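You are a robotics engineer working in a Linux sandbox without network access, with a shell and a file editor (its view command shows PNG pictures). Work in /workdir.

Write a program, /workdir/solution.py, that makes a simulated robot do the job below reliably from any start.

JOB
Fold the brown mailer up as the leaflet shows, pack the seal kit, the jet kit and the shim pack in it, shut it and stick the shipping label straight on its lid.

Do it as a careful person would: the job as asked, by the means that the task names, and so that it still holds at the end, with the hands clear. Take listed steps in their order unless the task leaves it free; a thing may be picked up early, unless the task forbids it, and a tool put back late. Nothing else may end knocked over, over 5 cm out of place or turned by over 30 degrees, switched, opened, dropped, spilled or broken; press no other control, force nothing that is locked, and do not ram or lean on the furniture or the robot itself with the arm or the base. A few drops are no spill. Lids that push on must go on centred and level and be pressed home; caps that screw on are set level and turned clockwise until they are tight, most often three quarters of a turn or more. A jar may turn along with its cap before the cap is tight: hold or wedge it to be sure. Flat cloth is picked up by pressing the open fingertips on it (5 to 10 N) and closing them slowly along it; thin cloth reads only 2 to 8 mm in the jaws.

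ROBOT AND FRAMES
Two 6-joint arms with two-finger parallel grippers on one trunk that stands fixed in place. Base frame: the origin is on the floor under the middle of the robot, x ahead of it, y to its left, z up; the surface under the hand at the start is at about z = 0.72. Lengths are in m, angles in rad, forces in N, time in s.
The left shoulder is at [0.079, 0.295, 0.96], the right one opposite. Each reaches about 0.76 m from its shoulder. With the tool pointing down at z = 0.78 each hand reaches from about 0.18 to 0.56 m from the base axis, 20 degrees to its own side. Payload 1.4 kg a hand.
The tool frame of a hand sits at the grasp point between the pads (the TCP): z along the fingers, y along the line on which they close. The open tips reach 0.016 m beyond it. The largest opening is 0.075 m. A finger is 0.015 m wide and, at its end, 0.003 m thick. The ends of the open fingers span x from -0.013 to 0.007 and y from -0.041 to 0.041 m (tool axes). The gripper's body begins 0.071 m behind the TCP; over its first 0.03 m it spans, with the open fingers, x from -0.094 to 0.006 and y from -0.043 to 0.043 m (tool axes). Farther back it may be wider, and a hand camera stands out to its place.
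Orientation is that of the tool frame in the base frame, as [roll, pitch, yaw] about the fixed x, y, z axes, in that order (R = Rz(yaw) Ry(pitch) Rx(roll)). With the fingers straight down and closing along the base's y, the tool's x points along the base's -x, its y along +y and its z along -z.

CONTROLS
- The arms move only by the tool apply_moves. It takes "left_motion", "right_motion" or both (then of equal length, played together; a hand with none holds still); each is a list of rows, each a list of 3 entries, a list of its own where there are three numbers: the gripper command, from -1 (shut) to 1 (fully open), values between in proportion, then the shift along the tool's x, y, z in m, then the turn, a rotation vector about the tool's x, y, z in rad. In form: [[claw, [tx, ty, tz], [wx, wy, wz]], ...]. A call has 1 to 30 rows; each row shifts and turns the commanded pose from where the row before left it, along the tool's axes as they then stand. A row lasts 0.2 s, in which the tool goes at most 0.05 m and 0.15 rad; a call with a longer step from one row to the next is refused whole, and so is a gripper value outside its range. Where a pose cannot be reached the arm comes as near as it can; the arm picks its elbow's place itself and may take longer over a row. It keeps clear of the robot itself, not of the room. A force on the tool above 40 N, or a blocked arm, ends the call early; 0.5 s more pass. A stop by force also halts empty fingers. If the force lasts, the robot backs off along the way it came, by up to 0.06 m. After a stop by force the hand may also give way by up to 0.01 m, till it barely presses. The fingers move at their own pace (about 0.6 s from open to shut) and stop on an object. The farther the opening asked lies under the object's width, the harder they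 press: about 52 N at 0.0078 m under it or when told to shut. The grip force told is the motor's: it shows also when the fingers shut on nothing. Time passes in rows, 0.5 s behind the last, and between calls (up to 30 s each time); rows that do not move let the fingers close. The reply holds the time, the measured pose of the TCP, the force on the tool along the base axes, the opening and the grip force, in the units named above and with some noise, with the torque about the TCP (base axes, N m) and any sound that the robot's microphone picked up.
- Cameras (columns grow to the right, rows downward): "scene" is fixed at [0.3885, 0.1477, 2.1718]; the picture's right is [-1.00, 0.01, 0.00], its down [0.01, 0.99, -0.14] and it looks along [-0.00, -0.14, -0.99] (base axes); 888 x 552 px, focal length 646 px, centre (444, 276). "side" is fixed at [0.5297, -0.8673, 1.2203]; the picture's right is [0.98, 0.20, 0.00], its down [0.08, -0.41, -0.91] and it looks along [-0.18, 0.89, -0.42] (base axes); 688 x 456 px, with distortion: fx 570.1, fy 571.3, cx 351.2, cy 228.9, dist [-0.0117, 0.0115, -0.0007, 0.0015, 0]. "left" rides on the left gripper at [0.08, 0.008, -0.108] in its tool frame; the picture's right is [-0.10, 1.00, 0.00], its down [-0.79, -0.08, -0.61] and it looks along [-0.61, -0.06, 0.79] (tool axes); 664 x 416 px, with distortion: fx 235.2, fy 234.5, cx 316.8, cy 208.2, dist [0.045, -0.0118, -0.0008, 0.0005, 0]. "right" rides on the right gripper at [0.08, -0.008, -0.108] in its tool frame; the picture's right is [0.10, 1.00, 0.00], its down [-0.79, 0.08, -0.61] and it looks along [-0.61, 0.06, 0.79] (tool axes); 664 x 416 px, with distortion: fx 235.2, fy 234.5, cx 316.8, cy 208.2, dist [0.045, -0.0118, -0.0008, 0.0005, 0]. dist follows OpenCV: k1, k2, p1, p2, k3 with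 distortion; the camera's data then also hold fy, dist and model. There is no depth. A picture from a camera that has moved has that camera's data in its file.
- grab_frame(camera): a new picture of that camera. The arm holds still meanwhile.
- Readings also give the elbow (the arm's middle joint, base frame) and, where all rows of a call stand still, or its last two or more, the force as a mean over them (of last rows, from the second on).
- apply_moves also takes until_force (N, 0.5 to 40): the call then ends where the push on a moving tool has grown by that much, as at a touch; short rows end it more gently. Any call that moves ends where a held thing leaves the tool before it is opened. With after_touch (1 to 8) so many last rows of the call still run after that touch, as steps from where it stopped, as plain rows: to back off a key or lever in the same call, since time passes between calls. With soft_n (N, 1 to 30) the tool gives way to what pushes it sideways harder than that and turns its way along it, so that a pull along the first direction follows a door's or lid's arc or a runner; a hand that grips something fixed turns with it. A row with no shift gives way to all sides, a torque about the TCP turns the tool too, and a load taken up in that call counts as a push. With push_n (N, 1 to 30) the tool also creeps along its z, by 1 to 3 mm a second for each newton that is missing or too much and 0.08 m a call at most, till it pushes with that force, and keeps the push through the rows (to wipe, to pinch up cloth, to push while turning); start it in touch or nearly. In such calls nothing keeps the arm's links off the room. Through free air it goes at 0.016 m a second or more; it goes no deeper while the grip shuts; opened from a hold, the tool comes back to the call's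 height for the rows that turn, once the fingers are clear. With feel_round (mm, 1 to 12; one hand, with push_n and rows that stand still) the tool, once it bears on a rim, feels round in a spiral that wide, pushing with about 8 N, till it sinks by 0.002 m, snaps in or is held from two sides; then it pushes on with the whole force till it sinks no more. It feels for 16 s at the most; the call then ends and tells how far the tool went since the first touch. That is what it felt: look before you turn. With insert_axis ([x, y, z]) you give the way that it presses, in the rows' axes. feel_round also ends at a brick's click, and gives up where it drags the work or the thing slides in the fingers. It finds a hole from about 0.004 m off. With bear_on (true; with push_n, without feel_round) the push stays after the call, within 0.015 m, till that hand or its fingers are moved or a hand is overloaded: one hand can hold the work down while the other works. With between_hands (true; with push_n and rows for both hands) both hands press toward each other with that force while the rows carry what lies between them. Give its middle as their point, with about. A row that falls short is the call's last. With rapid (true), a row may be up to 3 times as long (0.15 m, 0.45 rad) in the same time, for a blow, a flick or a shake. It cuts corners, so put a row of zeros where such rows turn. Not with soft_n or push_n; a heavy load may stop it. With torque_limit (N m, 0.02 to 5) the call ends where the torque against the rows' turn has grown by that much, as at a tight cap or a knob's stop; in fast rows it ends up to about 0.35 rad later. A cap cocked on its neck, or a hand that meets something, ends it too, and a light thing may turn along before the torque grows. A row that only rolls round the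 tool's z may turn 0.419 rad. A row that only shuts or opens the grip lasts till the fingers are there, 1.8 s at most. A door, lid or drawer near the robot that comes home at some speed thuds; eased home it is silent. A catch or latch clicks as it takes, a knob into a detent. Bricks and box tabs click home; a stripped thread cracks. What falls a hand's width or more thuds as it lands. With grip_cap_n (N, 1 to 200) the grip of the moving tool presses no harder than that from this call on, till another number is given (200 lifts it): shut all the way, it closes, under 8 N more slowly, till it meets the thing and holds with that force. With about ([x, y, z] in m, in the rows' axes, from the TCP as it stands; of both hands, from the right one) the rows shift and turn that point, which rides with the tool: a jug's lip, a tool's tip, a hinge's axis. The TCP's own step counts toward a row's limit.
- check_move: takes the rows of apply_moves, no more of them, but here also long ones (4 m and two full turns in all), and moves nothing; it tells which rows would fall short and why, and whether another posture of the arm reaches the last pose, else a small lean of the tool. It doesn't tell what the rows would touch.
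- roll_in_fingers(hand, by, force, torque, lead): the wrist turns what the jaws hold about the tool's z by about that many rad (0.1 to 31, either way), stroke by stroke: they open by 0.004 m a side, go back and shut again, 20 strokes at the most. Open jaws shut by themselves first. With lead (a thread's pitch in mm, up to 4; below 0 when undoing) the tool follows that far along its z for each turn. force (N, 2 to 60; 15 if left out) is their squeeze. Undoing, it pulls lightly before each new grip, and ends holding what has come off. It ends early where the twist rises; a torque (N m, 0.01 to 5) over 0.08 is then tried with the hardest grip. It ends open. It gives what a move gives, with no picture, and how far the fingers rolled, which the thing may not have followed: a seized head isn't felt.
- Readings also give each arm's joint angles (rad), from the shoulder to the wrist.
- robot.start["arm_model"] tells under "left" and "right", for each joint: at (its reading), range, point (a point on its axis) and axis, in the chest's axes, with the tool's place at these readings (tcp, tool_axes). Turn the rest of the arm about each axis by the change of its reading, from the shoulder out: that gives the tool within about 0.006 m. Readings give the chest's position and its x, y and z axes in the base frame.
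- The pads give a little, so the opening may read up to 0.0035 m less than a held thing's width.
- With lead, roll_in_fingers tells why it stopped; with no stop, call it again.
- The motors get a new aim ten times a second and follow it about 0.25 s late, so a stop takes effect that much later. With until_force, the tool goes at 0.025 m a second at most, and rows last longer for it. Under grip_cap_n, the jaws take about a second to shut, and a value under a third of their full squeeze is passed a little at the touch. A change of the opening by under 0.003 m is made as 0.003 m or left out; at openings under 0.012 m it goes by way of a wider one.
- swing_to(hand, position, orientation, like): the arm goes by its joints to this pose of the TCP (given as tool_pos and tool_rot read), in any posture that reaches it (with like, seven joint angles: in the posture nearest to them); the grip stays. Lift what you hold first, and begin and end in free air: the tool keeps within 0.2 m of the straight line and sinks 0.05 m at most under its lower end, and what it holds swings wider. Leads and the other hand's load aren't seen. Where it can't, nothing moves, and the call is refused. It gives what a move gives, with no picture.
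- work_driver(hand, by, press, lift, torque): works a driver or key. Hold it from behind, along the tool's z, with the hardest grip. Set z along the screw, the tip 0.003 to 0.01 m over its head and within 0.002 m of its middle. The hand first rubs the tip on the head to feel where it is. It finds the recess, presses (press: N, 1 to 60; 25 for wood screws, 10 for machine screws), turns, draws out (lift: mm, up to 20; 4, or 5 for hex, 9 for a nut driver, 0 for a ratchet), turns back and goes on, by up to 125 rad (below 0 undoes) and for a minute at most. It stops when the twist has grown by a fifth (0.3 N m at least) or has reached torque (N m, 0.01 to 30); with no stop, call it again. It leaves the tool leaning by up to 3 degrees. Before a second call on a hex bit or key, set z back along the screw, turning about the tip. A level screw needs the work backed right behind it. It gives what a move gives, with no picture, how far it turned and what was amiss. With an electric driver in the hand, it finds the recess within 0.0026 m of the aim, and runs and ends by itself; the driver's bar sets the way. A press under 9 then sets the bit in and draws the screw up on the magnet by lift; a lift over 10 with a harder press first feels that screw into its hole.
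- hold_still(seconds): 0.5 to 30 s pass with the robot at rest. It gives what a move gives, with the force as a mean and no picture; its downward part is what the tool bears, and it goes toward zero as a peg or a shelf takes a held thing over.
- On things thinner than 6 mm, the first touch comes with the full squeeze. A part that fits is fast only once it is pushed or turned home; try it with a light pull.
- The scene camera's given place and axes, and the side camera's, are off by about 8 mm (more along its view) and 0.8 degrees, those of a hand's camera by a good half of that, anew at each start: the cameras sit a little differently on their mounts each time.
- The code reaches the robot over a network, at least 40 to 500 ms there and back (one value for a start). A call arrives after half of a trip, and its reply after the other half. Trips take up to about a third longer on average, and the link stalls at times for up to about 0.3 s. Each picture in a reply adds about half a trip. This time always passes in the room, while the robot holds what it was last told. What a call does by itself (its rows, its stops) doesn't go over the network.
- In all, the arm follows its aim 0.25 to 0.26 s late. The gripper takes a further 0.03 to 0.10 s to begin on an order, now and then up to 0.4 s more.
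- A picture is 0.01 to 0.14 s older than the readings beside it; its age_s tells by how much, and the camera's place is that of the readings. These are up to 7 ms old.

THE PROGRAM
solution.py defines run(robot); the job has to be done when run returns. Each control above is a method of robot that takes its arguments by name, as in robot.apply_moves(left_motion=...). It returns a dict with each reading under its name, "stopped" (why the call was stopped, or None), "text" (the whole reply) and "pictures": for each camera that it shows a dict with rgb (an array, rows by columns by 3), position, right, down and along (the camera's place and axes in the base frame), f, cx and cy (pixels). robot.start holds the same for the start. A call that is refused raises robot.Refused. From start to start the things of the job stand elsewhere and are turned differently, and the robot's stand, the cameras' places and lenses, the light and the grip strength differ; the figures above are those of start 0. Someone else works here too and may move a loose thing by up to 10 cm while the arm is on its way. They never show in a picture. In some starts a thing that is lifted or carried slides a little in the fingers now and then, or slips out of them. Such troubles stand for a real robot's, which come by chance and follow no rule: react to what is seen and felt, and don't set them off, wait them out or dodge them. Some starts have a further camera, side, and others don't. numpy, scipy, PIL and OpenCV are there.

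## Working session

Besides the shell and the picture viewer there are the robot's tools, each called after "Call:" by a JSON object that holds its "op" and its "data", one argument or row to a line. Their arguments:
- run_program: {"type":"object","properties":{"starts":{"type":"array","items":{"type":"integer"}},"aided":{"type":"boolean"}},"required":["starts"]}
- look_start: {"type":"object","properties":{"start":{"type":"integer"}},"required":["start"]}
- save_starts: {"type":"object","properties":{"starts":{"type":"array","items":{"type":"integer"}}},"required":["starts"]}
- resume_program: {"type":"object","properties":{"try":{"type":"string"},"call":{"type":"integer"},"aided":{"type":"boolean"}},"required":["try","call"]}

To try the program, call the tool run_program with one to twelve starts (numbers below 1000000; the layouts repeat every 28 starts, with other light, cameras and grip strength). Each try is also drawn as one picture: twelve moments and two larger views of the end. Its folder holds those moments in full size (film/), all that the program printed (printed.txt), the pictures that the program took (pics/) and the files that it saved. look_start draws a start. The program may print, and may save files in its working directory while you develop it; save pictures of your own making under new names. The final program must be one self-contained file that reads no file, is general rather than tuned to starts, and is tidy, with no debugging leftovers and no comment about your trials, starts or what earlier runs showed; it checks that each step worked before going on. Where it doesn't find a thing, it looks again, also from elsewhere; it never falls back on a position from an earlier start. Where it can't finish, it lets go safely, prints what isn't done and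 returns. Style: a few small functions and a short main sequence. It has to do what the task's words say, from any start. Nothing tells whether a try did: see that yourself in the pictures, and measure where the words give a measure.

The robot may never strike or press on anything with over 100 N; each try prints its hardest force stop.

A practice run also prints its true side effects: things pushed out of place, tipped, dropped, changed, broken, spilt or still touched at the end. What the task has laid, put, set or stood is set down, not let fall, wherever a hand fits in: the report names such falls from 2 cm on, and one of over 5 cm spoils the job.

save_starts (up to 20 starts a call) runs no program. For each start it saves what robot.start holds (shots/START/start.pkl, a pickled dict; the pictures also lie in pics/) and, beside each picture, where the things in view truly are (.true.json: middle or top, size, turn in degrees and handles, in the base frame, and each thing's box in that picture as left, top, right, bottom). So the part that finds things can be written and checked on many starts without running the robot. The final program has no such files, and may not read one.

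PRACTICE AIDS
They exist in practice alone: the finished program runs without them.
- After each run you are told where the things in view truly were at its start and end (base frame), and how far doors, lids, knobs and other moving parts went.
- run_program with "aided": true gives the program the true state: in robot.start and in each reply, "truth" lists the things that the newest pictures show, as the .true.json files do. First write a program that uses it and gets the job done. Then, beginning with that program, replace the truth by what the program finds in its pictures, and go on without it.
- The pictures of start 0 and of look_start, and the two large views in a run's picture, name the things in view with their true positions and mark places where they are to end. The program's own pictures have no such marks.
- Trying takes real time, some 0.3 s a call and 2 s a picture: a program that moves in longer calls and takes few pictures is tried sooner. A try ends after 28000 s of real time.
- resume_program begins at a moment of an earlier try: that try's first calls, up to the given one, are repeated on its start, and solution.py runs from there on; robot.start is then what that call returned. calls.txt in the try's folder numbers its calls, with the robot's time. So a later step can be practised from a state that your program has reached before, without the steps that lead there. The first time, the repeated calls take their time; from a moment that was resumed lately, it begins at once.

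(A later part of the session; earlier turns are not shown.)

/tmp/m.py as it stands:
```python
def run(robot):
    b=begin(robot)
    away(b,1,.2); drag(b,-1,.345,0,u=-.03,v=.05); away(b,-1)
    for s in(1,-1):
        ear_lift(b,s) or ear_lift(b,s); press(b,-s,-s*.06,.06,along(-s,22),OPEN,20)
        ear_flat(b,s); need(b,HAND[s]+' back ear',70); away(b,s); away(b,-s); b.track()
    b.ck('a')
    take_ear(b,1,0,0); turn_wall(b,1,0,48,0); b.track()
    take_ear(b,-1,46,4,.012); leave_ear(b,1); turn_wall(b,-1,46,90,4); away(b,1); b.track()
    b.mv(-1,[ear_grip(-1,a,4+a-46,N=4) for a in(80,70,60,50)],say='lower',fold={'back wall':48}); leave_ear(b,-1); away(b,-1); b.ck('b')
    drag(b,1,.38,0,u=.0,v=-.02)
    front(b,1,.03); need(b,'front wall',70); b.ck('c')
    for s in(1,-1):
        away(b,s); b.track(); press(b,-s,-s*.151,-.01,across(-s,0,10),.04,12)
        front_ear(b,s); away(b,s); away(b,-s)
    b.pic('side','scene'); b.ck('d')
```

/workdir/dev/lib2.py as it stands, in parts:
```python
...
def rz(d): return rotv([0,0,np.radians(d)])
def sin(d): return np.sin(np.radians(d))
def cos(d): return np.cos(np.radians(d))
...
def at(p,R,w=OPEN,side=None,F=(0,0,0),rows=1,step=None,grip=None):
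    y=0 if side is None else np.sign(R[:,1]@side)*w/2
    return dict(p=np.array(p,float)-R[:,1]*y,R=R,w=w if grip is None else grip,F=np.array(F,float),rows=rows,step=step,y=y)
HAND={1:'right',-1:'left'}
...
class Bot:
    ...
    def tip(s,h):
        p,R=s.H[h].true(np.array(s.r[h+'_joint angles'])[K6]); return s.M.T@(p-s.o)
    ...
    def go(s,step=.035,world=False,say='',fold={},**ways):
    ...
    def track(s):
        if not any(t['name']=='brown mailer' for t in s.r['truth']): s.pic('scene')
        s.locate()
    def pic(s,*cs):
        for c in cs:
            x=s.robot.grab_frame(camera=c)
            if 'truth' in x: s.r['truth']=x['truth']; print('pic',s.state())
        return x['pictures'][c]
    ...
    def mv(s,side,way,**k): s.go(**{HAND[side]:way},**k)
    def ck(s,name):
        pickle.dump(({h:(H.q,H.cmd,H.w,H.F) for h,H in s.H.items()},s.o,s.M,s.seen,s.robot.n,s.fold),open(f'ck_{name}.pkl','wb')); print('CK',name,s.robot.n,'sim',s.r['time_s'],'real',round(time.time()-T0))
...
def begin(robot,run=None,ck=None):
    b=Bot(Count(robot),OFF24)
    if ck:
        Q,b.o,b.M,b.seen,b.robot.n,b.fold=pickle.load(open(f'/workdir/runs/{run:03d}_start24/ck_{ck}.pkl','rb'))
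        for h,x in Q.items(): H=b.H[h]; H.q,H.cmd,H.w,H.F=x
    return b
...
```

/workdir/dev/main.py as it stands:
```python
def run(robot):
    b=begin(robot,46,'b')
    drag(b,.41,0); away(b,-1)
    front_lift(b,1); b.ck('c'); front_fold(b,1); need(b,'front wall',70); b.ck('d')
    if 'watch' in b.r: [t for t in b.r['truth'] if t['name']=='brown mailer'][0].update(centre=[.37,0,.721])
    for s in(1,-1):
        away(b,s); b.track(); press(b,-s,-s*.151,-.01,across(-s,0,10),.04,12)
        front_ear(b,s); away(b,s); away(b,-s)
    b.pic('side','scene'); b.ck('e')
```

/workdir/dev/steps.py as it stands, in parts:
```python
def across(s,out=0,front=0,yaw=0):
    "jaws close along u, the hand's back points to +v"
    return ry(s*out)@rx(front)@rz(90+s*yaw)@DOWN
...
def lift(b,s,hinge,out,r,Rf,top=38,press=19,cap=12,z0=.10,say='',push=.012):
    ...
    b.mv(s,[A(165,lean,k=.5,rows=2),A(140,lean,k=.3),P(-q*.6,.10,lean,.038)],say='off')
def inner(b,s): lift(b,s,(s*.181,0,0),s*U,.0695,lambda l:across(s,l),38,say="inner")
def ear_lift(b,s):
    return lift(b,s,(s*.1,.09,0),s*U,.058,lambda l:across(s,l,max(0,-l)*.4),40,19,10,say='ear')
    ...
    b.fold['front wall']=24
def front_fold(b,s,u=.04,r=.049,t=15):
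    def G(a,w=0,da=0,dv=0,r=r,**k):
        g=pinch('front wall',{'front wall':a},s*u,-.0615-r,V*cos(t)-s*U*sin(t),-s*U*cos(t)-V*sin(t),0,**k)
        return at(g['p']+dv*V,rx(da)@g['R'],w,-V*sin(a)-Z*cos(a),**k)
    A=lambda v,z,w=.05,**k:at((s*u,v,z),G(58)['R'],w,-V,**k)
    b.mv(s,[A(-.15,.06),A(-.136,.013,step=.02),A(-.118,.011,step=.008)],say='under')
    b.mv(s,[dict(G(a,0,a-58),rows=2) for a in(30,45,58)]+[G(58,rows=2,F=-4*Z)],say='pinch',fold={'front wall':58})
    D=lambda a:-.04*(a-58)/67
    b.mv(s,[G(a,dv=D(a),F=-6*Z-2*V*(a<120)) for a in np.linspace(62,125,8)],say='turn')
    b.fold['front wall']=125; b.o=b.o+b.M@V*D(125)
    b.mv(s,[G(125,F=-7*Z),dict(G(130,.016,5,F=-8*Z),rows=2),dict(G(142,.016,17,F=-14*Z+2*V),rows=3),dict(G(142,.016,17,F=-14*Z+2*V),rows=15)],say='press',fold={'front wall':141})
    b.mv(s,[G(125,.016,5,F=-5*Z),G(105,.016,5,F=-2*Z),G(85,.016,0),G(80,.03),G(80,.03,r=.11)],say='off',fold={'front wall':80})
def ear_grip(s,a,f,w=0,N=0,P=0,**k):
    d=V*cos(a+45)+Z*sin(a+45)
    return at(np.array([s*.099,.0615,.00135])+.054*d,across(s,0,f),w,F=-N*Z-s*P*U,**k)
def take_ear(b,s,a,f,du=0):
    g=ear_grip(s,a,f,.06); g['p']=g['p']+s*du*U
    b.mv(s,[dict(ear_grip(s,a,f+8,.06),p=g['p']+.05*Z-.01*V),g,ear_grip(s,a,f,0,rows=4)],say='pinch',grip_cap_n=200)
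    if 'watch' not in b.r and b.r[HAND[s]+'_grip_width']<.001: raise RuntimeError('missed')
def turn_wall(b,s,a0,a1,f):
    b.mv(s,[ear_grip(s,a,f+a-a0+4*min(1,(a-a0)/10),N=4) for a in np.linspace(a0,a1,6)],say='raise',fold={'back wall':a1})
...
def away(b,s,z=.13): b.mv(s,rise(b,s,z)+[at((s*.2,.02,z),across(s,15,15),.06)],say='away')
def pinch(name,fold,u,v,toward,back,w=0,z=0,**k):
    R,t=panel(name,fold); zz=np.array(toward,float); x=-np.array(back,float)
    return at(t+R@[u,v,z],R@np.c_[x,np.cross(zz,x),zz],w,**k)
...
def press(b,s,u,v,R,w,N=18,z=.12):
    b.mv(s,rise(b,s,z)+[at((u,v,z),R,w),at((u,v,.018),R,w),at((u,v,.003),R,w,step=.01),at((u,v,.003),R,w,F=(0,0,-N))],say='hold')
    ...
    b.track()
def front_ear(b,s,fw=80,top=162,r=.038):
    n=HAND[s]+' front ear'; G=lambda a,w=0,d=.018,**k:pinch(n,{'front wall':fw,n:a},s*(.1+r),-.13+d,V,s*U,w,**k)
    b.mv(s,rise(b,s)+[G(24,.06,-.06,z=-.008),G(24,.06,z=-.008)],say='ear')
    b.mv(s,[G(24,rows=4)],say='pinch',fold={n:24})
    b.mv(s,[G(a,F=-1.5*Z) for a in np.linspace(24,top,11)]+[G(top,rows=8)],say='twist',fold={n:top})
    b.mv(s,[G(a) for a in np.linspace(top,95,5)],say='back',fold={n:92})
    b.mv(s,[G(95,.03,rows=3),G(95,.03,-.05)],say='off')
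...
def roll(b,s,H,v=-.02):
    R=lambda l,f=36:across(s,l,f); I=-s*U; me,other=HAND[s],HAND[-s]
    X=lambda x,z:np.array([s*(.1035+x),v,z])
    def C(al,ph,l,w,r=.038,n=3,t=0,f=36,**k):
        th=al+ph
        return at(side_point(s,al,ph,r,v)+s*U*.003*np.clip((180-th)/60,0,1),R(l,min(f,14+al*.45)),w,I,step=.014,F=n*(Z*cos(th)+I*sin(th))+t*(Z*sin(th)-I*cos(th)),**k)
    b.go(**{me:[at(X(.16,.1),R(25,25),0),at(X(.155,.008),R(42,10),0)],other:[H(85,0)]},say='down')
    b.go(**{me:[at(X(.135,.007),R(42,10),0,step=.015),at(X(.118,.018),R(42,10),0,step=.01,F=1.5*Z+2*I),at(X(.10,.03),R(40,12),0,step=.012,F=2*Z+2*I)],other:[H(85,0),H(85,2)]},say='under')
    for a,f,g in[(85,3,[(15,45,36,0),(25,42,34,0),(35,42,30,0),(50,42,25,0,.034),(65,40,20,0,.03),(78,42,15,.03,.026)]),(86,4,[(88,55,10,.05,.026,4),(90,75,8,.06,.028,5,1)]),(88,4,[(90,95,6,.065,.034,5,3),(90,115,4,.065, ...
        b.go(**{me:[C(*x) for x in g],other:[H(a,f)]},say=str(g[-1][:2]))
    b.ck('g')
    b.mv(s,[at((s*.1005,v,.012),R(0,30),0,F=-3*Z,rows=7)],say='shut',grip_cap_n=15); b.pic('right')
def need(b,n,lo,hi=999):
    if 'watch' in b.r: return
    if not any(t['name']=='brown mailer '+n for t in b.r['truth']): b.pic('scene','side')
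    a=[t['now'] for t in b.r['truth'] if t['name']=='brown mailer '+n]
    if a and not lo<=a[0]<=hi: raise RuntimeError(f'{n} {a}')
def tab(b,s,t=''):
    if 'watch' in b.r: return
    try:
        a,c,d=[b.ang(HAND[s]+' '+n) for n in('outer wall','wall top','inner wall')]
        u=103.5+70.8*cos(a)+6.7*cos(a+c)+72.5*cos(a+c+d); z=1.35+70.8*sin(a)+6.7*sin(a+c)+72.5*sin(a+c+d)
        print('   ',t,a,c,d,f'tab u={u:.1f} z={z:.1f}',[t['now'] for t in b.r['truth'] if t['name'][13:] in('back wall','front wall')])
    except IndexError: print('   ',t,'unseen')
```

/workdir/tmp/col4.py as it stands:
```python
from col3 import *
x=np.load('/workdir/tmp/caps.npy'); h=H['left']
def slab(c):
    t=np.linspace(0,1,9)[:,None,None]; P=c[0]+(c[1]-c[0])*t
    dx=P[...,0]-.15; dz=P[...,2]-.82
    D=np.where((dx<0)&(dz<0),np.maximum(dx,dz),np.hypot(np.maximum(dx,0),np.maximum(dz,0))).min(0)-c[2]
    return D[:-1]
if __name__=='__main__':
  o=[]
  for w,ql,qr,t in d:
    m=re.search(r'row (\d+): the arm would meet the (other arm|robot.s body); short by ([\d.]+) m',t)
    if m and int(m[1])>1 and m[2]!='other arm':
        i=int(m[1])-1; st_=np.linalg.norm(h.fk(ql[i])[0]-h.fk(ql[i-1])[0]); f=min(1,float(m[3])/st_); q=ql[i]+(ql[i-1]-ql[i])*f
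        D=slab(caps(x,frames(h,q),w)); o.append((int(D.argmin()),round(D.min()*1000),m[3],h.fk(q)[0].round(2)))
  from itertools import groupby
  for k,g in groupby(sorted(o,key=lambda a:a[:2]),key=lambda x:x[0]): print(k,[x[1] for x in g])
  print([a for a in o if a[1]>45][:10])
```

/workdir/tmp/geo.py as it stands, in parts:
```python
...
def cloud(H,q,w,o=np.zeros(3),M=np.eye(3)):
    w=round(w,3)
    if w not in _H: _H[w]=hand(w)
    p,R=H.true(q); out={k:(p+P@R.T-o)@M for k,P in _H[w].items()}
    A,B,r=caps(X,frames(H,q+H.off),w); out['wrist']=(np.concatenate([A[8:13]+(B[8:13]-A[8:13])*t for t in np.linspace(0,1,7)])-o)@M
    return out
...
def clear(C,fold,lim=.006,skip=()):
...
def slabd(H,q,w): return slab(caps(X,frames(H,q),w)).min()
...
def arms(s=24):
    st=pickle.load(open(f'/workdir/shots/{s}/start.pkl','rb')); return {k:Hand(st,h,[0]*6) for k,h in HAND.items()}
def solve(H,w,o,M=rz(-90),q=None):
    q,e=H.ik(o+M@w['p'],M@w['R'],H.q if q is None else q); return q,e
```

```bash
cd /workdir && sed 's/drag(b,.41,0)/drag(b,.43,0)/; s/\[.37,0/[.39,0/' dev/main.py > /tmp/m.py; dev/mk < /tmp/m.py
```

```text
drag r/18 fing:rlw=-1@7 body:rlw=-1@9
drag l/18 fing:llw=2@9
under r/11 fing:fw=4@10
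pinch r/8 fing:fw=2@7
turn r/16 fing:fw=3@1
press r/21 fing:fw=0@6 wrist:rbe=5@6
off r/11 fing:fw=3@6
mock time 104 calls 34
```

Call:
{"op": "resume_program", "data": {
  "try": "046_start24",
  "call": 36,
  "aided": true
}}

```text
start 24: the program crashed; ended at 134 s after 13 calls; force stops 0; side effects: post box front is still touched; picture: runs/048_start24/film.png
truly, at the start (base frame, m): brown mailer middle [0.377, -0.019, 0.721], turned -99.0 degrees; seal kit middle [0.435, 0.419, 0.74], turned -98.0 degrees; brown mailer inside top [0.381, -0.02, 0.723], turned -99.0 degrees; jet kit middle [0.593, 0.397, 0.74], turned -98.0 degrees; shim pack middle [0.514, 0.408, 0.74], turned -98.0 degrees; shipping label middle [0.529, -0.328, 0.795], turned -68.0 degrees; label feeder middle [0.564, -0.314, 0.757], turned -68.0 degrees; brown mailer right inner wall middle [0.344, -0.233, 0.721], turned to 0.0 degrees (shut 90.0, open 0.0); brown mailer right wall top middle [0.35, -0.195, 0.721], turned to 0.0 degrees (shut 90.0, open 0.0); brown mailer right outer wall middle [0.356, -0.157, 0.721], turned to 0.0 degrees (shut 90.0, open 0.0); brown mailer right back ear middle [0.452, -0.16, 0.721], turned to 0.0 degrees (shut 90.0, open 0.0); brown mailer right lid wing middle [0.55, -0.166, 0.721], turned to 0.0 degrees (shut 90.0, open 0.0); brown mailer right front ear middle [0.263, -0.131, 0.721], turned to -0.0 degrees (shut 90.0, open 0.0); parts order board middle [0.512, 0.398, 0.734], turned 172.0 degrees; brown mailer left inner wall middle [0.41, 0.194, 0.721], turned to 0.0 degrees (shut 90.0, open 0.0)
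truly, at the end (base frame, m): brown mailer middle [0.472, 0.007, 0.724], turned -91.0 degrees; seal kit middle [0.435, 0.419, 0.74], turned -98.0 degrees; brown mailer inside top [0.476, 0.007, 0.725], turned -91.0 degrees; jet kit middle [0.593, 0.397, 0.74], turned -98.0 degrees; shim pack middle [0.514, 0.408, 0.74], turned -98.0 degrees; shipping label middle [0.529, -0.328, 0.795], turned -68.0 degrees; brown mailer front wall middle [0.39, 0.008, 0.755], turned to 52.6 degrees (shut 90.0, open 0.0); brown mailer right front ear middle [0.389, -0.12, 0.754], turned to 0.0 degrees (shut 90.0, open 0.0); brown mailer left front ear middle [0.392, 0.135, 0.754], turned to 0.1 degrees (shut 90.0, open 0.0); brown mailer left wall top middle [0.474, 0.185, 0.724], turned to 0.1 degrees (shut 90.0, open 0.0); brown mailer left inner wall middle [0.475, 0.223, 0.724], turned to -0.1 degrees (shut 90.0, open 0.0); brown mailer right outer wall middle [0.47, -0.132, 0.724], turned to 0.3 degrees (shut 90.0, open 0.0); brown mailer left outer wall middle [0.474, 0.146, 0.724], turned to 0.0 degrees (shut 90.0, open 0.0); brown mailer left back ear middle [0.547, 0.105, 0.764], turned to 90.8 degrees (shut 90.0, open 0.0); brown mailer right wall top middle [0.469, -0.171, 0.724], turned to 0.0 degrees (shut 90.0, open 0.0); brown mailer right back ear middle [0.544, -0.095, 0.764], turned to 89.4 degrees (shut 90.0, open 0.0)
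truly, parts that move: brown mailer right inner wall turns from 90 (shut) to 0 (open) degrees: 0 at the start, 0 to 0 on the way, 0 at the end; brown mailer right wall top turns from 90 (shut) to 0 (open) degrees: 0 at the start, 0 to 0.1 on the way, 0 at the end; brown mailer right outer wall turns from 90 (shut) to 0 (open) degrees: 0 at the start, 0 to 0.3 on the way, 0.3 at the end; brown mailer right back ear turns from 90 (shut) to 0 (open) degrees: 0 at the start, 0 to 89.4 on the way, 89.4 at the end; brown mailer right lid wing turns from 90 (shut) to 0 (open) degrees: 0 at the start, 0 to 0.2 on the way, 0.2 at the end; brown mailer right front ear turns from 90 (shut) to 0 (open) degrees: -0 at the start, -0 to -0 on the way, 0 at the end; brown mailer left inner wall turns from 90 (shut) to 0 (open) degrees: 0 at the start, -0.1 to 0 on the way, -0.1 at the end; brown mailer left wall top turns from 90 (shut) to 0 (open) degrees: -0 at the start, -0 to 0.2 on the way, 0.1 at the end
drag r 152,-13,2 e 2,-3,-1 F -2,-0,5 w0 l -151,-13,1 e -1,-3,-2 F -0,3,3 w0 M1,2,1/-1/0
drag r 152,79,110 e 0,-3,-3 F -2,5,-3 w0 l -148,48,109 e -1,-2,-4 F -1,-4,-2 w0 M3,64,2/4/0
away l -200,20,129 e 0,-0,-1 F -1,-3,-0 w60 M0,0,2/0/0
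front push r 40,-85,4 e -0,-2,0 F 4,-6,5 w75 M-3,15,2/1/0
shut r 37,-85,-2 e -3,-2,-3 F 2,-1,16 w72 M-4,19,2/1/0
turn r 41,-69,14 e 1,6,-12 F -1,-1,16 w48 M-4,20,2/1/0 F=8 B=37
off r 41,-103,63 e 1,-2,-0 F -3,2,-1 w75 M-4,20,2/1/0
front push r 40,-83,4 e 0,-2,0 F 1,-3,2 w75 M-1,15,2/1/0
shut r 39,-86,-3 e -1,-5,-4 F 1,-4,16 w74 M-1,15,2/1/0
turn r 40,-76,20 e -0,-3,-6 F 1,-4,16 w66 M-1,17,1/1/0 F=49
off r 41,-100,63 e 1,-1,-1 F -0,1,-0 w75 M-1,18,2/1/0 F=20
CK c 47 sim 129.3 real 62
under r 41,-100,25 e 1,-4,1 F 0,-1,0 w50 M0,4,2/1/0
pinch r 33,-83,48 e -7,4,5 F -1,0,0 w3 M-4,16,4/-1/2 F=52
Traceback (most recent call last):
  File "solution.py", line 287, in run
    front_lift(b,1); b.ck('c'); front_fold(b,1); need(b,'front wall',70); b.ck('d')
                                ~~~~~~~~~~^^^^^
  File "solution.py", line 217, in front_fold
    b.mv(s,[G(a,dv=D(a),F=-6*Z-2*V*(a<120)) for a in np.linspace(62,125,8)],say='turn')
    ~~~~^^^^^^^^^^^^^^^^^^^^^^^^^^^^^^^^^^^^^^^^^^^^^^^^^^^^^^^^^^^^^^^^^^^^^^^^^^^^^^^
  File "solution.py", line 135, in mv
    def mv(s,side,way,**k): s.go(**{HAND[side]:way},**k)
                            ~~~~^^^^^^^^^^^^^^^^^^^^^^^^
  File "solution.py", line 87, in go
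    plans={h:s.H[h].plan([w if world else s.W(w) for w in way],step) for h,way in ways.items()}
             ~~~~~~~~~~~^^^^^^^^^^^^^^^^^^^^^^^^^^^^^^^^^^^^^^^^^^^^
  File "solution.py", line 58, in plan
    if e>1e-3: raise RuntimeError(f'{s.name} cannot reach {p+(p1-p)*i/n} {e} {q}')
               ^^^^^^^^^^^^^^^^^^^^^^^^^^^^^^^^^^^^^^^^^^^^^^^^^^^^^^^^^^^^^^^^^^^
RuntimeError: right cannot reach [ 0.3826 -0.037   0.7615] 0.04300116792180491 [ 0.5443  1.3837  0.5028  1.5059  0.995  -1.1128]
```

```bash
cd /workdir && sed -i 's/D=lambda a:-.04\*(a-58)\/67/D=lambda a:(.375-b.o[0])*(a-58)\/67/' dev/steps.py && dev/mk <<'E'
def run(robot):
    b=begin(robot,48,'c')
    front_fold(b,1); need(b,'front wall',70); b.ck('d')
    if 'watch' in b.r: [t for t in b.r['truth'] if t['name']=='brown mailer'][0].update(centre=[.375,0,.721],yaw=-91)
    for s in(1,-1):
        away(b,s); b.track(); press(b,-s,-s*.151,-.01,across(-s,0,10),.04,12)
        front_ear(b,s); away(b,s); away(b,-s)
    b.pic('side','scene'); b.ck('e')
E
```

```text
under r/11 fing:fw=4@10
pinch r/8 fing:fw=2@7
turn r/16 fing:fw=-1@15
press r/21 fing:fw=0@6 wrist:rbe=5@6
off r/11 fing:fw=3@6
mock time 73 calls 23
```

Call:
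{"op": "resume_program", "data": {
  "try": "048_start24",
  "call": 47,
  "aided": true
}}

```text
start 24: the program crashed; ended at 146 s after 5 calls; force stops 0; side effects: post box front is still touched; picture: runs/049_start24/film.png
truly, at the start (base frame, m): brown mailer middle [0.377, -0.019, 0.721], turned -99.0 degrees; seal kit middle [0.435, 0.419, 0.74], turned -98.0 degrees; brown mailer inside top [0.381, -0.02, 0.723], turned -99.0 degrees; jet kit middle [0.593, 0.397, 0.74], turned -98.0 degrees; shim pack middle [0.514, 0.408, 0.74], turned -98.0 degrees; shipping label middle [0.529, -0.328, 0.795], turned -68.0 degrees; label feeder middle [0.564, -0.314, 0.757], turned -68.0 degrees; brown mailer right inner wall middle [0.344, -0.233, 0.721], turned to 0.0 degrees (shut 90.0, open 0.0); brown mailer right wall top middle [0.35, -0.195, 0.721], turned to 0.0 degrees (shut 90.0, open 0.0); brown mailer right outer wall middle [0.356, -0.157, 0.721], turned to 0.0 degrees (shut 90.0, open 0.0); brown mailer right back ear middle [0.452, -0.16, 0.721], turned to 0.0 degrees (shut 90.0, open 0.0); brown mailer right lid wing middle [0.55, -0.166, 0.721], turned to 0.0 degrees (shut 90.0, open 0.0); brown mailer right front ear middle [0.263, -0.131, 0.721], turned to -0.0 degrees (shut 90.0, open 0.0); parts order board middle [0.512, 0.398, 0.734], turned 172.0 degrees; brown mailer left inner wall middle [0.41, 0.194, 0.721], turned to 0.0 degrees (shut 90.0, open 0.0)
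truly, at the end (base frame, m): brown mailer middle [0.371, 0.002, 0.758], turned -93.0 degrees; seal kit middle [0.435, 0.419, 0.74], turned -98.0 degrees; brown mailer inside top [0.375, 0.002, 0.757], turned -93.0 degrees; jet kit middle [0.593, 0.397, 0.74], turned -98.0 degrees; shim pack middle [0.514, 0.408, 0.74], turned -98.0 degrees; shipping label middle [0.529, -0.328, 0.795], turned -68.0 degrees; brown mailer front wall middle [0.321, 0.005, 0.83], turned to 54.4 degrees (shut 90.0, open 0.0); brown mailer right front ear middle [0.314, -0.122, 0.829], turned to 0.0 degrees (shut 90.0, open 0.0); brown mailer left inner wall middle [0.383, 0.218, 0.758], turned to -0.1 degrees (shut 90.0, open 0.0); brown mailer left wall top middle [0.38, 0.18, 0.758], turned to 0.1 degrees (shut 90.0, open 0.0); brown mailer left front ear middle [0.328, 0.132, 0.829], turned to 0.1 degrees (shut 90.0, open 0.0); brown mailer right outer wall middle [0.363, -0.136, 0.758], turned to 0.0 degrees (shut 90.0, open 0.0); brown mailer left outer wall middle [0.378, 0.141, 0.758], turned to 0.0 degrees (shut 90.0, open 0.0); brown mailer left back ear middle [0.46, 0.097, 0.75], turned to 90.8 degrees (shut 90.0, open 0.0); brown mailer right wall top middle [0.361, -0.175, 0.758], turned to 0.0 degrees (shut 90.0, open 0.0); brown mailer right back ear middle [0.449, -0.102, 0.75], turned to 89.4 degrees (shut 90.0, open 0.0)
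truly, parts that move: brown mailer right inner wall turns from 90 (shut) to 0 (open) degrees: 0 at the start, 0 to 0 on the way, 0 at the end; brown mailer right wall top turns from 90 (shut) to 0 (open) degrees: 0 at the start, 0 to 0.1 on the way, 0 at the end; brown mailer right outer wall turns from 90 (shut) to 0 (open) degrees: 0 at the start, 0 to 0.4 on the way, 0 at the end; brown mailer right back ear turns from 90 (shut) to 0 (open) degrees: 0 at the start, 0 to 89.4 on the way, 89.4 at the end; brown mailer right lid wing turns from 90 (shut) to 0 (open) degrees: 0 at the start, 0 to 0.2 on the way, 0.2 at the end; brown mailer right front ear turns from 90 (shut) to 0 (open) degrees: -0 at the start, -0 to -0 on the way, 0 at the end; brown mailer left inner wall turns from 90 (shut) to 0 (open) degrees: 0 at the start, -0.1 to 0 on the way, -0.1 at the end; brown mailer left wall top turns from 90 (shut) to 0 (open) degrees: -0 at the start, -0 to 0.2 on the way, 0.1 at the end
under r 41,-101,25 e 1,-4,1 F 0,-2,2 w50 M0,4,2/0/0
pinch r 36,-84,47 e -4,3,4 F 0,-1,1 w3 M-3,13,4/0/2 F=52
turn r 36,-87,45 e -4,28,3 F 3,-2,11 w3 M-5,-39,1/2/0 F=115
press r 42,-1,5 e 2,16,-22 F 1,-5,9 w15 M-9,69,1/2/0 F=106
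off r 43,-67,109 e 3,-1,-3 F -3,3,-1 w30 M1,-4,38/-3/36 F=54
Traceback (most recent call last):
  File "solution.py", line 286, in run
    front_fold(b,1); need(b,'front wall',70); b.ck('d')
                     ~~~~^^^^^^^^^^^^^^^^^^^
  File "solution.py", line 276, in need
    if a and not lo<=a[0]<=hi: raise RuntimeError(f'{n} {a}')
                               ^^^^^^^^^^^^^^^^^^^^^^^^^^^^^^
RuntimeError: front wall [54.4]
```

```bash
cd /workdir && cat > tmp/a.py <<'E'
from geo import *
import itertools
exec(open('/workdir/dev/steps.py').read())
A=arms(); H=A[1]
fold={'back wall':40,'left back ear':92,'right back ear':92,'left inner wall':15,'right inner wall':15}
def G(a,u,t,r=.049,s=1): return pinch('front wall',{'front wall':a},s*u,-.0615-r,V*cos(t)-s*U*sin(t),-s*U*cos(t)-V*sin(t),0)
for t,u in itertools.product((0,15,25,35),(.03,-.03)):
    row=[]
    for x,y,yaw in[(.37,0,-90),(.34,0,-90),(.31,0,-90),(.34,.05,-90),(.34,0,-105),(.37,0,-105),(.37,0,-120)]:
        o=np.array([x,y,.72]); q=None; best=0; 
        for a in range(90,156,3):
            q1,e=solve(H,G(a,u,t),o,rz(yaw),q)
            if e>1e-3: break
            q=q1; best=a
            if a<=141: C=cloud(H,q,.003,o,rz(yaw)); C.pop('tip'); cl=clear(C,{**fold,'front wall':a},.012,('front wall',))
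        row.append(f"{best}{'' if not cl else min(cl.items(),key=lambda k:k[1])}")
    xs=[x for x in np.arange(.33,.5,.01) if (lambda q:q[1]<1e-3 and slabd(H,q[0],.05)>.036)(solve(H,at((u,-.118,.011),G(58,u,t)['R'],.05,-V),np.array([x,0,.72])))]
    print(t,u,row,'start x',np.round(xs[:1],2))
E
cd tmp && time python3 a.py
```

```text
0 0.03 ['120', '123', '129', '117', '132', '126', "135('wrist:lid', 11)"] start x [0.42]
0 -0.03 ['111', '117', '123', '108', '120', '114', '120'] start x [0.43]
15 0.03 ["129('wrist:rbe', 12)", "132('wrist:rbe', 7)", "138('wrist:rbe', -2)", '129', "144('wrist:lid', -2)", "138('wrist:rbe', 0)", "153('wrist:lid', -18)"] start x [0.42]
15 -0.03 ['123', '129', "135('body:lbe', 5)", '123', "138('body:lbe', -1)", "132('body:lbe', 10)", "147('wrist:lid', -22)"] start x [0.42]
25 0.03 ["135('wrist:rbe', -12)", "138('wrist:rbe', -17)", "144('wrist:rbe', -21)", "138('wrist:rbe', -17)", "153('wrist:rbe', -20)", "147('wrist:rbe', -22)", "153('wrist:lid', -25)"] start x [0.43]
25 -0.03 ['132', "138('cam:rbe', 3)", "141('wrist:lid', -4)", '132', "150('wrist:lid', -16)", "144('wrist:lid', -14)", "153('wrist:lid', -29)"] start x [0.42]
35 0.03 ["141('wrist:rbe', -28)", "144('wrist:rbe', -30)", "150('wrist:rbe', -32)", "144('wrist:rbe', -34)", "153('wrist:rbe', -33)", "153('wrist:rbe', -32)", "153('wrist:rlw', -31)"] start x [0.43]
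35 -0.03 ["138('wrist:rbe', -5)", "144('wrist:rbe', -6)", "150('wrist:lid', -8)", "144('wrist:lid', -12)", "153('wrist:lid', -25)", "153('wrist:lid', -22)", "153('wrist:lid', -33)"] start x [0.42]
real	0m21.454s
user	0m21.333s
sys	0m0.091s
```

```bash
cd /workdir && python3 - <<'E'
p='/workdir/dev/steps.py'; t=open(p).read()
i=t.index("    D=lambda a:"); j=t.index("def ear_grip")
t=t[:i]+'''    dv=.335-b.o[0]
    b.mv(s,[G(a,F=-5*Z) for a in(66,78,90)],say='turn',fold={'front wall':90})
    b.mv(s,[G(90,dv=dv,F=-2*Z-2*V,step=.02),G(90,dv=dv,F=-2*Z-2*V,rows=2)],say='pull')
    b.o=b.o+b.M@((b.tip(HAND[s])-G(90)['p'])*[1,1,0] if 'watch' not in b.r else dv*V)
    b.mv(s,[G(a,F=-6*Z) for a in(90,100,110,120,131,131)],say='turn',fold={'front wall':131})
    b.mv(s,[dict(G(131,.016,F=-8*Z),rows=2),dict(G(141,.016,12,F=-14*Z),rows=3),dict(G(141,.016,12,F=-14*Z),rows=18)],say='press',fold={'front wall':141})
    b.mv(s,[G(128,.016,2,F=-4*Z),G(105,.016,5,F=-1*Z),G(85,.016,0),G(72,.04),G(72,.04,r=.11)],say='off',fold={'front wall':74})
'''+t[j:]
t=t.replace("def front_fold(b,s,u=.04","def front_fold(b,s,u=.03").replace("fw=80,top","fw=76,top")
open(p,'w').write(t)
E
sed 's/centre=\[.375/centre=[.34/' dev/main.py > /tmp/m.py; dev/mk < /tmp/m.py
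```

```text
under r/11 fing:fw=4@10
pinch r/8 fing:fw=2@7
turn r/6 fing:fw=2@1
turn r/10 fing:fw=2@3
press r/23 fing:fw=1@12 wrist:lid=5@4
off r/13 fing:fw=4@8
mock time 77 calls 25
```

Call:
{"op": "resume_program", "data": {
  "try": "048_start24",
  "call": 47,
  "aided": true
}}

```text
start 24: the program ran to its end; ended at 202 s after 27 calls; force stops 0; side effects: none; picture: runs/050_start24/film.png
truly, at the start (base frame, m): brown mailer middle [0.377, -0.019, 0.721], turned -99.0 degrees; seal kit middle [0.435, 0.419, 0.74], turned -98.0 degrees; brown mailer inside top [0.381, -0.02, 0.723], turned -99.0 degrees; jet kit middle [0.593, 0.397, 0.74], turned -98.0 degrees; shim pack middle [0.514, 0.408, 0.74], turned -98.0 degrees; shipping label middle [0.529, -0.328, 0.795], turned -68.0 degrees; label feeder middle [0.564, -0.314, 0.757], turned -68.0 degrees; brown mailer right inner wall middle [0.344, -0.233, 0.721], turned to 0.0 degrees (shut 90.0, open 0.0); brown mailer right wall top middle [0.35, -0.195, 0.721], turned to 0.0 degrees (shut 90.0, open 0.0); brown mailer right outer wall middle [0.356, -0.157, 0.721], turned to 0.0 degrees (shut 90.0, open 0.0); brown mailer right back ear middle [0.452, -0.16, 0.721], turned to 0.0 degrees (shut 90.0, open 0.0); brown mailer right lid wing middle [0.55, -0.166, 0.721], turned to 0.0 degrees (shut 90.0, open 0.0); brown mailer right front ear middle [0.263, -0.131, 0.721], turned to -0.0 degrees (shut 90.0, open 0.0); parts order board middle [0.512, 0.398, 0.734], turned 172.0 degrees; brown mailer left inner wall middle [0.41, 0.194, 0.721], turned to 0.0 degrees (shut 90.0, open 0.0)
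truly, at the end (base frame, m): brown mailer middle [0.374, 0.007, 0.722], turned -90.0 degrees; seal kit middle [0.435, 0.419, 0.74], turned -98.0 degrees; brown mailer inside top [0.378, 0.007, 0.723], turned -90.0 degrees; jet kit middle [0.593, 0.397, 0.74], turned -98.0 degrees; shim pack middle [0.514, 0.408, 0.74], turned -98.0 degrees; shipping label middle [0.529, -0.328, 0.795], turned -68.0 degrees; brown mailer right inner wall middle [0.374, -0.209, 0.722], turned to -0.0 degrees (shut 90.0, open 0.0); brown mailer right wall top middle [0.374, -0.171, 0.722], turned to 0.1 degrees (shut 90.0, open 0.0); brown mailer left inner wall middle [0.374, 0.223, 0.722], turned to -0.1 degrees (shut 90.0, open 0.0); brown mailer left wall top middle [0.374, 0.185, 0.722], turned to 0.1 degrees (shut 90.0, open 0.0); brown mailer right back ear middle [0.447, -0.093, 0.764], turned to 89.4 degrees (shut 90.0, open 0.0); brown mailer right front ear middle [0.331, -0.093, 0.761], turned to 89.3 degrees (shut 90.0, open 0.0); brown mailer right outer wall middle [0.374, -0.132, 0.721], turned to -0.0 degrees (shut 90.0, open 0.0); brown mailer left back ear middle [0.447, 0.106, 0.764], turned to 90.7 degrees (shut 90.0, open 0.0); brown mailer left front ear middle [0.331, 0.107, 0.761], turned to 89.1 degrees (shut 90.0, open 0.0); brown mailer left outer wall middle [0.374, 0.146, 0.722], turned to -0.0 degrees (shut 90.0, open 0.0)
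truly, parts that move: brown mailer right inner wall turns from 90 (shut) to 0 (open) degrees: 0 at the start, 0 to 0 on the way, -0 at the end; brown mailer right wall top turns from 90 (shut) to 0 (open) degrees: 0 at the start, 0 to 0.1 on the way, 0.1 at the end; brown mailer right outer wall turns from 90 (shut) to 0 (open) degrees: 0 at the start, 0 to 0.4 on the way, -0 at the end; brown mailer right back ear turns from 90 (shut) to 0 (open) degrees: 0 at the start, 0 to 89.4 on the way, 89.4 at the end; brown mailer right lid wing turns from 90 (shut) to 0 (open) degrees: 0 at the start, 0 to 0 on the way, 0 at the end; brown mailer right front ear turns from 90 (shut) to 0 (open) degrees: -0 at the start, -5.1 to 161.8 on the way, 89.3 at the end; brown mailer left inner wall turns from 90 (shut) to 0 (open) degrees: 0 at the start, -0.1 to 0 on the way, -0.1 at the end; brown mailer front wall turns from 90 (shut) to 0 (open) degrees: 20.3 at the start, 20.3 to 138.3 on the way, 75.7 at the end
under r 31,-100,25 e 1,-3,0 F -0,-2,1 w50 M0,3,2/0/0
pinch r 26,-84,48 e -4,3,5 F -2,0,4 w3 M-3,13,4/0/3 F=52
turn r 26,-59,51 e -4,2,1 F 2,-3,3 w3 M-4,12,2/0/0 F=87
pull r 26,-174,53 e -4,8,3 F -0,3,3 w3 M-1,-101,1/0/0 F=85 B=35
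turn r 32,-25,40 e 2,5,1 F 3,-2,7 w3 M1,12,1/1/0 F=128
press r 34,-21,19 e 4,-4,-8 F 1,1,10 w16 M1,11,1/1/0 F=138 rfe=-5 lfe=-5
off r 32,-78,110 e 2,-1,-2 F 3,-2,-2 w40 M0,31,2/0/0 F=76 rfe=-1 lfe=-1
CK d 54 sim 149.9 real 77
away r 200,19,132 e 0,-1,2 F -0,-3,-2 w60 M0,31,2/0/0
hold l -151,-15,1 e 0,-5,-2 F 0,3,9 w40 M0,0,2/0/0
ear r 134,-65,55 e -3,1,3 F -1,-0,2 w60 M0,0,2/0/0
pinch r 135,-65,54 e 0,-6,0 F 3,-3,2 w2 M0,0,2/0/0 rfe=25
twist r 67,-68,53 e 3,-6,-1 F -5,2,0 w2 M0,0,2/0/0 rfe=162
back r 99,-43,58 e 2,-6,-1 F -0,2,0 w2 M0,0,2/0/0 rfe=97
off r 97,-55,124 e 1,-2,-2 F -0,1,-1 w30 M0,0,1/0/0 rfe=89
away r 200,18,131 e -0,-2,1 F 0,-4,1 w60 M0,0,1/0/0
away l -199,21,131 e 1,1,1 F 0,-1,-1 w60 M0,0,2/0/0
away l -199,21,133 e 1,1,3 F 0,1,1 w60 M0,0,2/0/0
hold r 153,-14,0 e 2,-4,-3 F 1,0,9 w40 M0,0,1/0/0
ear l -134,-64,56 e 4,2,4 F -2,-1,1 w60 M0,0,1/0/0
pinch l -137,-62,55 e -2,-3,1 F -1,-2,2 w2 M0,0,2/0/0 lfe=24
twist l -61,-63,55 e 3,-1,2 F 3,-1,-0 w2 M0,0,1/0/0 lfe=161
back l -96,-37,61 e 0,0,2 F 1,2,1 w2 M0,0,1/0/0 lfe=96
off l -98,-55,123 e -1,-2,-2 F 2,2,-2 w30 M0,0,1/0/0 lfe=89
away l -201,18,131 e -1,-2,1 F -0,-5,-1 w60 M0,0,1/0/0
away r 200,19,129 e -0,-1,-1 F -1,2,0 w60 M0,0,2/0/0
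pic M0,0,2/0/0
pic M0,0,2/0/0
CK e 74 sim 201.0 real 200
```

```bash
cd /workdir
python3 - <<'E'
p='/workdir/dev/steps.py'; t=open(p).read()
t=t.replace('def inner(b,s): lift(b,s,(s*.181,0,0),s*U,.0695,lambda l:across(s,l),38,say="inner")','def inner(b,s):\n    r=lift(b,s,(s*.181,-.015,0),s*U,.0695,lambda l:across(s,l,max(0,-l)*.4),38,say="inner"); b.fold[HAND[s]+" inner wall"]=14; return r')
i=t.index("    for a,f,g in[(85,3"); j=t.index("def need(")
t=t[:i]+'''    for a,f,g in[(85,3,[(15,45,36,0),(25,42,34,0),(35,42,30,0),(50,42,25,0,.034),(65,40,20,0,.03),(78,42,15,.03,.026)]),(86,4,[(88,55,10,.05,.026,4),(90,75,8,.06,.028,5,1)]),(88,4,[(90,95,6,.065,.034,5,3),(90,115,4,.065,.042,5,4)]),(89,0,[(90,130,2,.06,.048,4,4,33),(90,145,0,.05,.053,4,4,31)]),(89,0,[(90,160,0,.035,.058,3,4,30),(90,172,0,.02,.06,1,4,30)])]:
        al,ph=g[-1][:2]; be=np.interp(ph,[0,55,140,180],[0,14,95,90])
        b.go(**{me:[C(*x) for x in g],other:[H(a,f)]},say=str(g[-1][:2]),fold={me+' outer wall':al,me+' wall top':be,me+' inner wall':ph-be})
def click(b,s,H):
    A=lambda w,z=.012,f=43,v=.015,**k:at((s*.1005,v,z),across(s,0,f),w,**k)
    for i in range(3):
        b.go(**{HAND[s]:[A(.02,.012,30,-.012,rows=3),A(0,.012,30,-.012,rows=6)],HAND[-s]:[H(89,0)]},say='clamp',grip_cap_n=5+10*i); tab(b,s)
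        b.mv(s,[A(.014,.012,30,-.012,rows=4),A(.014,.02),A(.014,.012,step=.004),A(.014,.012,F=-3*i*Z,rows=2)],say='palm',grip_cap_n=200); tab(b,s)
        if 'click' in b.r['text'] or 'watch' in b.r: return True
'''+t[j:]
t=t.replace("    b.go(**{me:[at(X(.135,.007)","    b.fold[me+' inner wall']=14\n    b.go(**{me:[at(X(.135,.007)")
open(p,'w').write(t)
E
dev/mk <<'E'
def run(robot):
    b=begin(robot,50,'e'); b.fold['back wall']=35
    for s in(1,-1): inner(b,s) or inner(b,s); away(b,s)
    b.ck('f'); s=1
    take_ear(b,-s,35,-6); turn_wall(b,-s,35,82,-6); b.track(); b.ck('g')
    H=lambda a,p:ear_grip(-s,a,a-38,N=4,P=p,rows=3)
    roll(b,s,H); b.pic('right'); b.ck('h')
    click(b,s,H); b.pic('right','side'); b.ck('i')
E
```

```text
turn r/10 body:rfe=0@7 wrist:rfe=-6@7
off r/11 fing:rfe=5@0 fing:rbe=-1@0 body:rfe=0@0 wrist:rfe=-6@0
turn l/10 body:lfe=0@7
off l/11 fing:lfe=5@0 fing:lbe=-1@0 body:lfe=0@0
pinch l/10 fing:lbe=1@7
raise l/11 fing:lbe=0@2
down l/7 fing:lbe=1@0
under l/7 fing:lbe=1@0
(78, 42) r/11 fing:riw=2@4
(78, 42) l/11 fing:lbe=1@0
(90, 75) l/3 fing:lbe=1@0
(90, 115) l/3 fing:lfe=2@2 fing:lbe=1@0
(90, 115) slab (22, 2, 7) of 3
(90, 145) l/3 fing:lfe=0@2 fing:lbe=2@0
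(90, 145) slab (26, 0, 7) of 3
(90, 172) r/3 fing:riw=3@0 fing:row=2@2 fing:rwt=2@2
(90, 172) l/3 fing:lfe=0@0 fing:lbe=2@0
(90, 172) slab (28, 0, 7) of 3
clamp r/9 fing:row=0@4 fing:rwt=-1@4 fing:riw=-1@2 fing:rfe=-1@4 fing:rbe=4@4
clamp l/9 fing:lfe=0@0 fing:lbe=2@0
palm r/11 fing:rfe=3@0 fing:rbe=2@4 fing:row=3@0 fing:rwt=2@0 fing:riw=-1@0 body:rfe=0@6 body:row=2@8 body:rwt=-1@8 body:riw=2@8 wrist:rfe=-4@8 wrist:row=-2@8 wrist:rwt=-3@8 wrist:riw=-3@8 wrist:fw=0@8
mock time 53 calls 21
```

```bash
cd /workdir && sed -i "s/b.ck('f'); s=1/drag(b,.405,0,u=.14); b.ck('f'); s=1/; s/b.mv(s,\[at(X/b.mv(s,[at(X/" dev/main.py && sed -i 's/(s\*.181,-.015,0),s\*U,.0695,lambda l:across(s,l,max(0,-l)\*.4),38/(s*.181,-.015,0),s*U,.0695,lambda l:across(s,l,max(0,-l)*.3),36/' dev/steps.py && cp dev/main.py /tmp/m.py && dev/mk < /tmp/m.py | grep -v "fing\|body"
```

```text
mock time 59 calls 23
```

Call:
{"op": "resume_program", "data": {
  "try": "050_start24",
  "call": 74,
  "aided": true
}}

```text
start 24: the program ran to its end; ended at 271 s after 30 calls; force stops 0; side effects: post box right back ear is still touched; post box left back ear is still touched; post box right front ear is still touched; picture: runs/051_start24/film.png
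truly, at the start (base frame, m): brown mailer middle [0.377, -0.019, 0.721], turned -99.0 degrees; seal kit middle [0.435, 0.419, 0.74], turned -98.0 degrees; brown mailer inside top [0.381, -0.02, 0.723], turned -99.0 degrees; jet kit middle [0.593, 0.397, 0.74], turned -98.0 degrees; shim pack middle [0.514, 0.408, 0.74], turned -98.0 degrees; shipping label middle [0.529, -0.328, 0.795], turned -68.0 degrees; label feeder middle [0.564, -0.314, 0.757], turned -68.0 degrees; brown mailer right inner wall middle [0.344, -0.233, 0.721], turned to 0.0 degrees (shut 90.0, open 0.0); brown mailer right wall top middle [0.35, -0.195, 0.721], turned to 0.0 degrees (shut 90.0, open 0.0); brown mailer right outer wall middle [0.356, -0.157, 0.721], turned to 0.0 degrees (shut 90.0, open 0.0); brown mailer right back ear middle [0.452, -0.16, 0.721], turned to 0.0 degrees (shut 90.0, open 0.0); brown mailer right lid wing middle [0.55, -0.166, 0.721], turned to 0.0 degrees (shut 90.0, open 0.0); brown mailer right front ear middle [0.263, -0.131, 0.721], turned to -0.0 degrees (shut 90.0, open 0.0); parts order board middle [0.512, 0.398, 0.734], turned 172.0 degrees; brown mailer left inner wall middle [0.41, 0.194, 0.721], turned to 0.0 degrees (shut 90.0, open 0.0)
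truly, at the end (base frame, m): brown mailer middle [0.403, -0.007, 0.721], turned -90.0 degrees; seal kit middle [0.435, 0.419, 0.74], turned -98.0 degrees; brown mailer inside top [0.407, -0.007, 0.723], turned -90.0 degrees; jet kit middle [0.593, 0.397, 0.74], turned -98.0 degrees; shim pack middle [0.514, 0.408, 0.74], turned -98.0 degrees; shipping label middle [0.529, -0.328, 0.795], turned -68.0 degrees; brown mailer right back ear middle [0.435, -0.103, 0.755], turned to 98.5 degrees (shut 90.0, open 0.0); brown mailer left back ear middle [0.436, 0.092, 0.755], turned to 90.5 degrees (shut 90.0, open 0.0); brown mailer left front ear middle [0.355, 0.097, 0.763], turned to 81.4 degrees (shut 90.0, open 0.0); brown mailer right outer wall middle [0.402, -0.146, 0.722], turned to 0.0 degrees (shut 90.0, open 0.0); brown mailer left outer wall middle [0.404, 0.132, 0.722], turned to 0.4 degrees (shut 90.0, open 0.0); brown mailer right front ear middle [0.354, -0.106, 0.763], turned to 90.6 degrees (shut 90.0, open 0.0); brown mailer right wall top middle [0.401, -0.185, 0.722], turned to 0.0 degrees (shut 90.0, open 0.0); brown mailer left wall top middle [0.404, 0.171, 0.722], turned to 0.2 degrees (shut 90.0, open 0.0); brown mailer left lid wing middle [0.463, 0.111, 0.853], turned to 0.1 degrees (shut 90.0, open 0.0); brown mailer back wall middle [0.463, -0.007, 0.757], turned to 91.3 degrees (shut 90.0, open 0.0)
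truly, parts that move: brown mailer right inner wall turns from 90 (shut) to 0 (open) degrees: 0 at the start, -0.1 to 37.6 on the way, 13.1 at the end; brown mailer right wall top turns from 90 (shut) to 0 (open) degrees: 0 at the start, -0.5 to 1.6 on the way, 0 at the end; brown mailer right outer wall turns from 90 (shut) to 0 (open) degrees: 0 at the start, 0 to 0.4 on the way, 0 at the end; brown mailer right back ear turns from 90 (shut) to 0 (open) degrees: 0 at the start, 0 to 98.5 on the way, 98.5 at the end; brown mailer right lid wing turns from 90 (shut) to 0 (open) degrees: 0 at the start, 0 to 0.1 on the way, 0.1 at the end; brown mailer right front ear turns from 90 (shut) to 0 (open) degrees: -0 at the start, -5.1 to 161.8 on the way, 90.6 at the end; brown mailer left inner wall turns from 90 (shut) to 0 (open) degrees: 0 at the start, -0.1 to 36.3 on the way, 12.6 at the end; brown mailer front wall turns from 90 (shut) to 0 (open) degrees: 20.3 at the start, 20.3 to 138.3 on the way, 73.1 at the end
inner push r 200,-16,3 e -1,-1,-1 F 1,-2,2 w75 M-16,3,2/-1/0
shut r 202,-17,-2 e 1,-2,-4 F 3,-1,16 w71 M-16,3,2/-1/0
turn r 193,-17,20 e -1,-2,-5 F 4,0,16 w66 M-17,3,2/-1/0 riw=38 rwt=2 rbe=93
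off r 218,-17,63 e -1,-2,-0 F 1,-4,0 w75 M-17,3,2/-1/0 riw=13 rwt=-0
away r 202,21,130 e 2,1,-0 F -1,3,1 w60 M0,0,2/0/0
inner push l -197,-15,3 e 4,-0,-0 F -0,-1,1 w75 M16,3,2/1/0
shut l -199,-16,-2 e 2,-1,-4 F -2,-1,14 w72 M16,3,2/1/0
turn l -191,-16,20 e 3,-1,-4 F -1,-0,17 w66 M17,3,2/1/0 liw=36 lwt=2
off l -218,-15,63 e 1,-0,-0 F 0,5,-2 w75 M17,3,2/1/0 liw=13 lwt=-1
away l -201,20,130 e -1,-0,-0 F -1,-3,-0 w60 M0,0,2/0/0
drag r 144,-13,1 e 4,-3,-2 F 1,-2,4 w0 l -142,-14,1 e -2,-4,-2 F 1,1,4 w0 M0,0,1/0/0
drag r 147,13,110 e 0,-2,-3 F -0,-1,-2 w0 l -135,13,110 e -2,-2,-3 F 0,-2,-3 w0 M4,21,2/1/0
CK f 86 sim 232.3 real 272
pinch l -98,71,56 e 1,0,2 F 1,3,1 w2 M5,-0,2/0/0
raise l -98,24,45 e 1,-5,0 F 2,-3,8 w2 M6,2,2/1/0 lbe=88 B=85
CK g 88 sim 238.2 real 289
down r 255,-21,24 e -3,-1,16 F 1,-8,11 w0 l -101,24,43 e -2,-3,-0 F -0,-3,6 w2 M0,1,1/-1/0 lbe=90 B=87
under r 193,-21,39 e -10,-1,9 F 3,3,-2 w0 l -97,24,43 e 2,-3,1 F -2,-2,6 w2 M0,1,2/-2/0
(78, 42) r 114,-26,97 e -10,-6,1 F 2,-0,4 w30 l -92,23,43 e 7,-4,1 F -2,-0,4 w2 M3,-4,3/-4/1 lbe=92
(90, 75) r 103,-39,68 e -0,-19,-14 F 0,-1,0 w60 l -83,21,44 e 16,-5,1 F -2,-1,4 w2 M9,-13,6/-9/2 lbe=96 low=2
(90, 115) r 101,-48,36 e 10,-28,-20 F 3,-4,1 w65 l -82,20,41 e 17,-5,1 F -1,-0,4 w2 M10,-13,6/-9/2 B=90
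(90, 145) r 110,-46,11 e 20,-26,-18 F 4,-3,2 w50 l -93,21,41 e 6,-3,1 F -1,1,6 w2 M5,-3,2/-4/0 lbe=92 lfe=82 low=1
(90, 172) r 112,-42,5 e 14,-22,-8 F 0,-2,6 w20 l -96,22,41 e 3,-2,1 F 1,0,6 w2 M4,-2,2/-3/0
pic M4,-2,2/-3/0
CK h 96 sim 250.6 real 332
clamp r 101,-15,12 e 0,-3,-0 F -0,-0,0 w3 l -96,22,41 e 3,-2,0 F 0,-0,6 w3 M4,-1,2/-3/0 rfe=96 rbe=97
     unseen
palm r 100,16,15 e -1,1,3 F 1,-0,2 w14 M4,-1,1/-3/0 rbe=95 rfe=89
     unseen
clamp r 101,-15,10 e 1,-3,-2 F -0,0,0 w3 l -96,22,40 e 3,-2,0 F 0,-0,6 w3 M4,-1,2/-3/0 rfe=96 rbe=97 F=73
     unseen
palm r 100,15,15 e -1,-0,3 F 0,-1,6 w14 M4,-1,1/-3/0 rbe=95 rfe=90
     unseen
clamp r 101,-15,9 e 0,-3,-3 F 1,-1,-0 w2 l -97,22,41 e 2,-2,0 F -0,-0,6 w2 M4,-1,2/-3/0 rfe=96 rbe=97
     unseen
palm r 98,17,16 e -3,2,4 F -1,3,7 w14 M4,-0,1/-2/0 rbe=98 rfe=91
     unseen
pic M4,-0,1/-2/0
pic M4,-0,1/-2/0
CK i 104 sim 270.9 real 400
```

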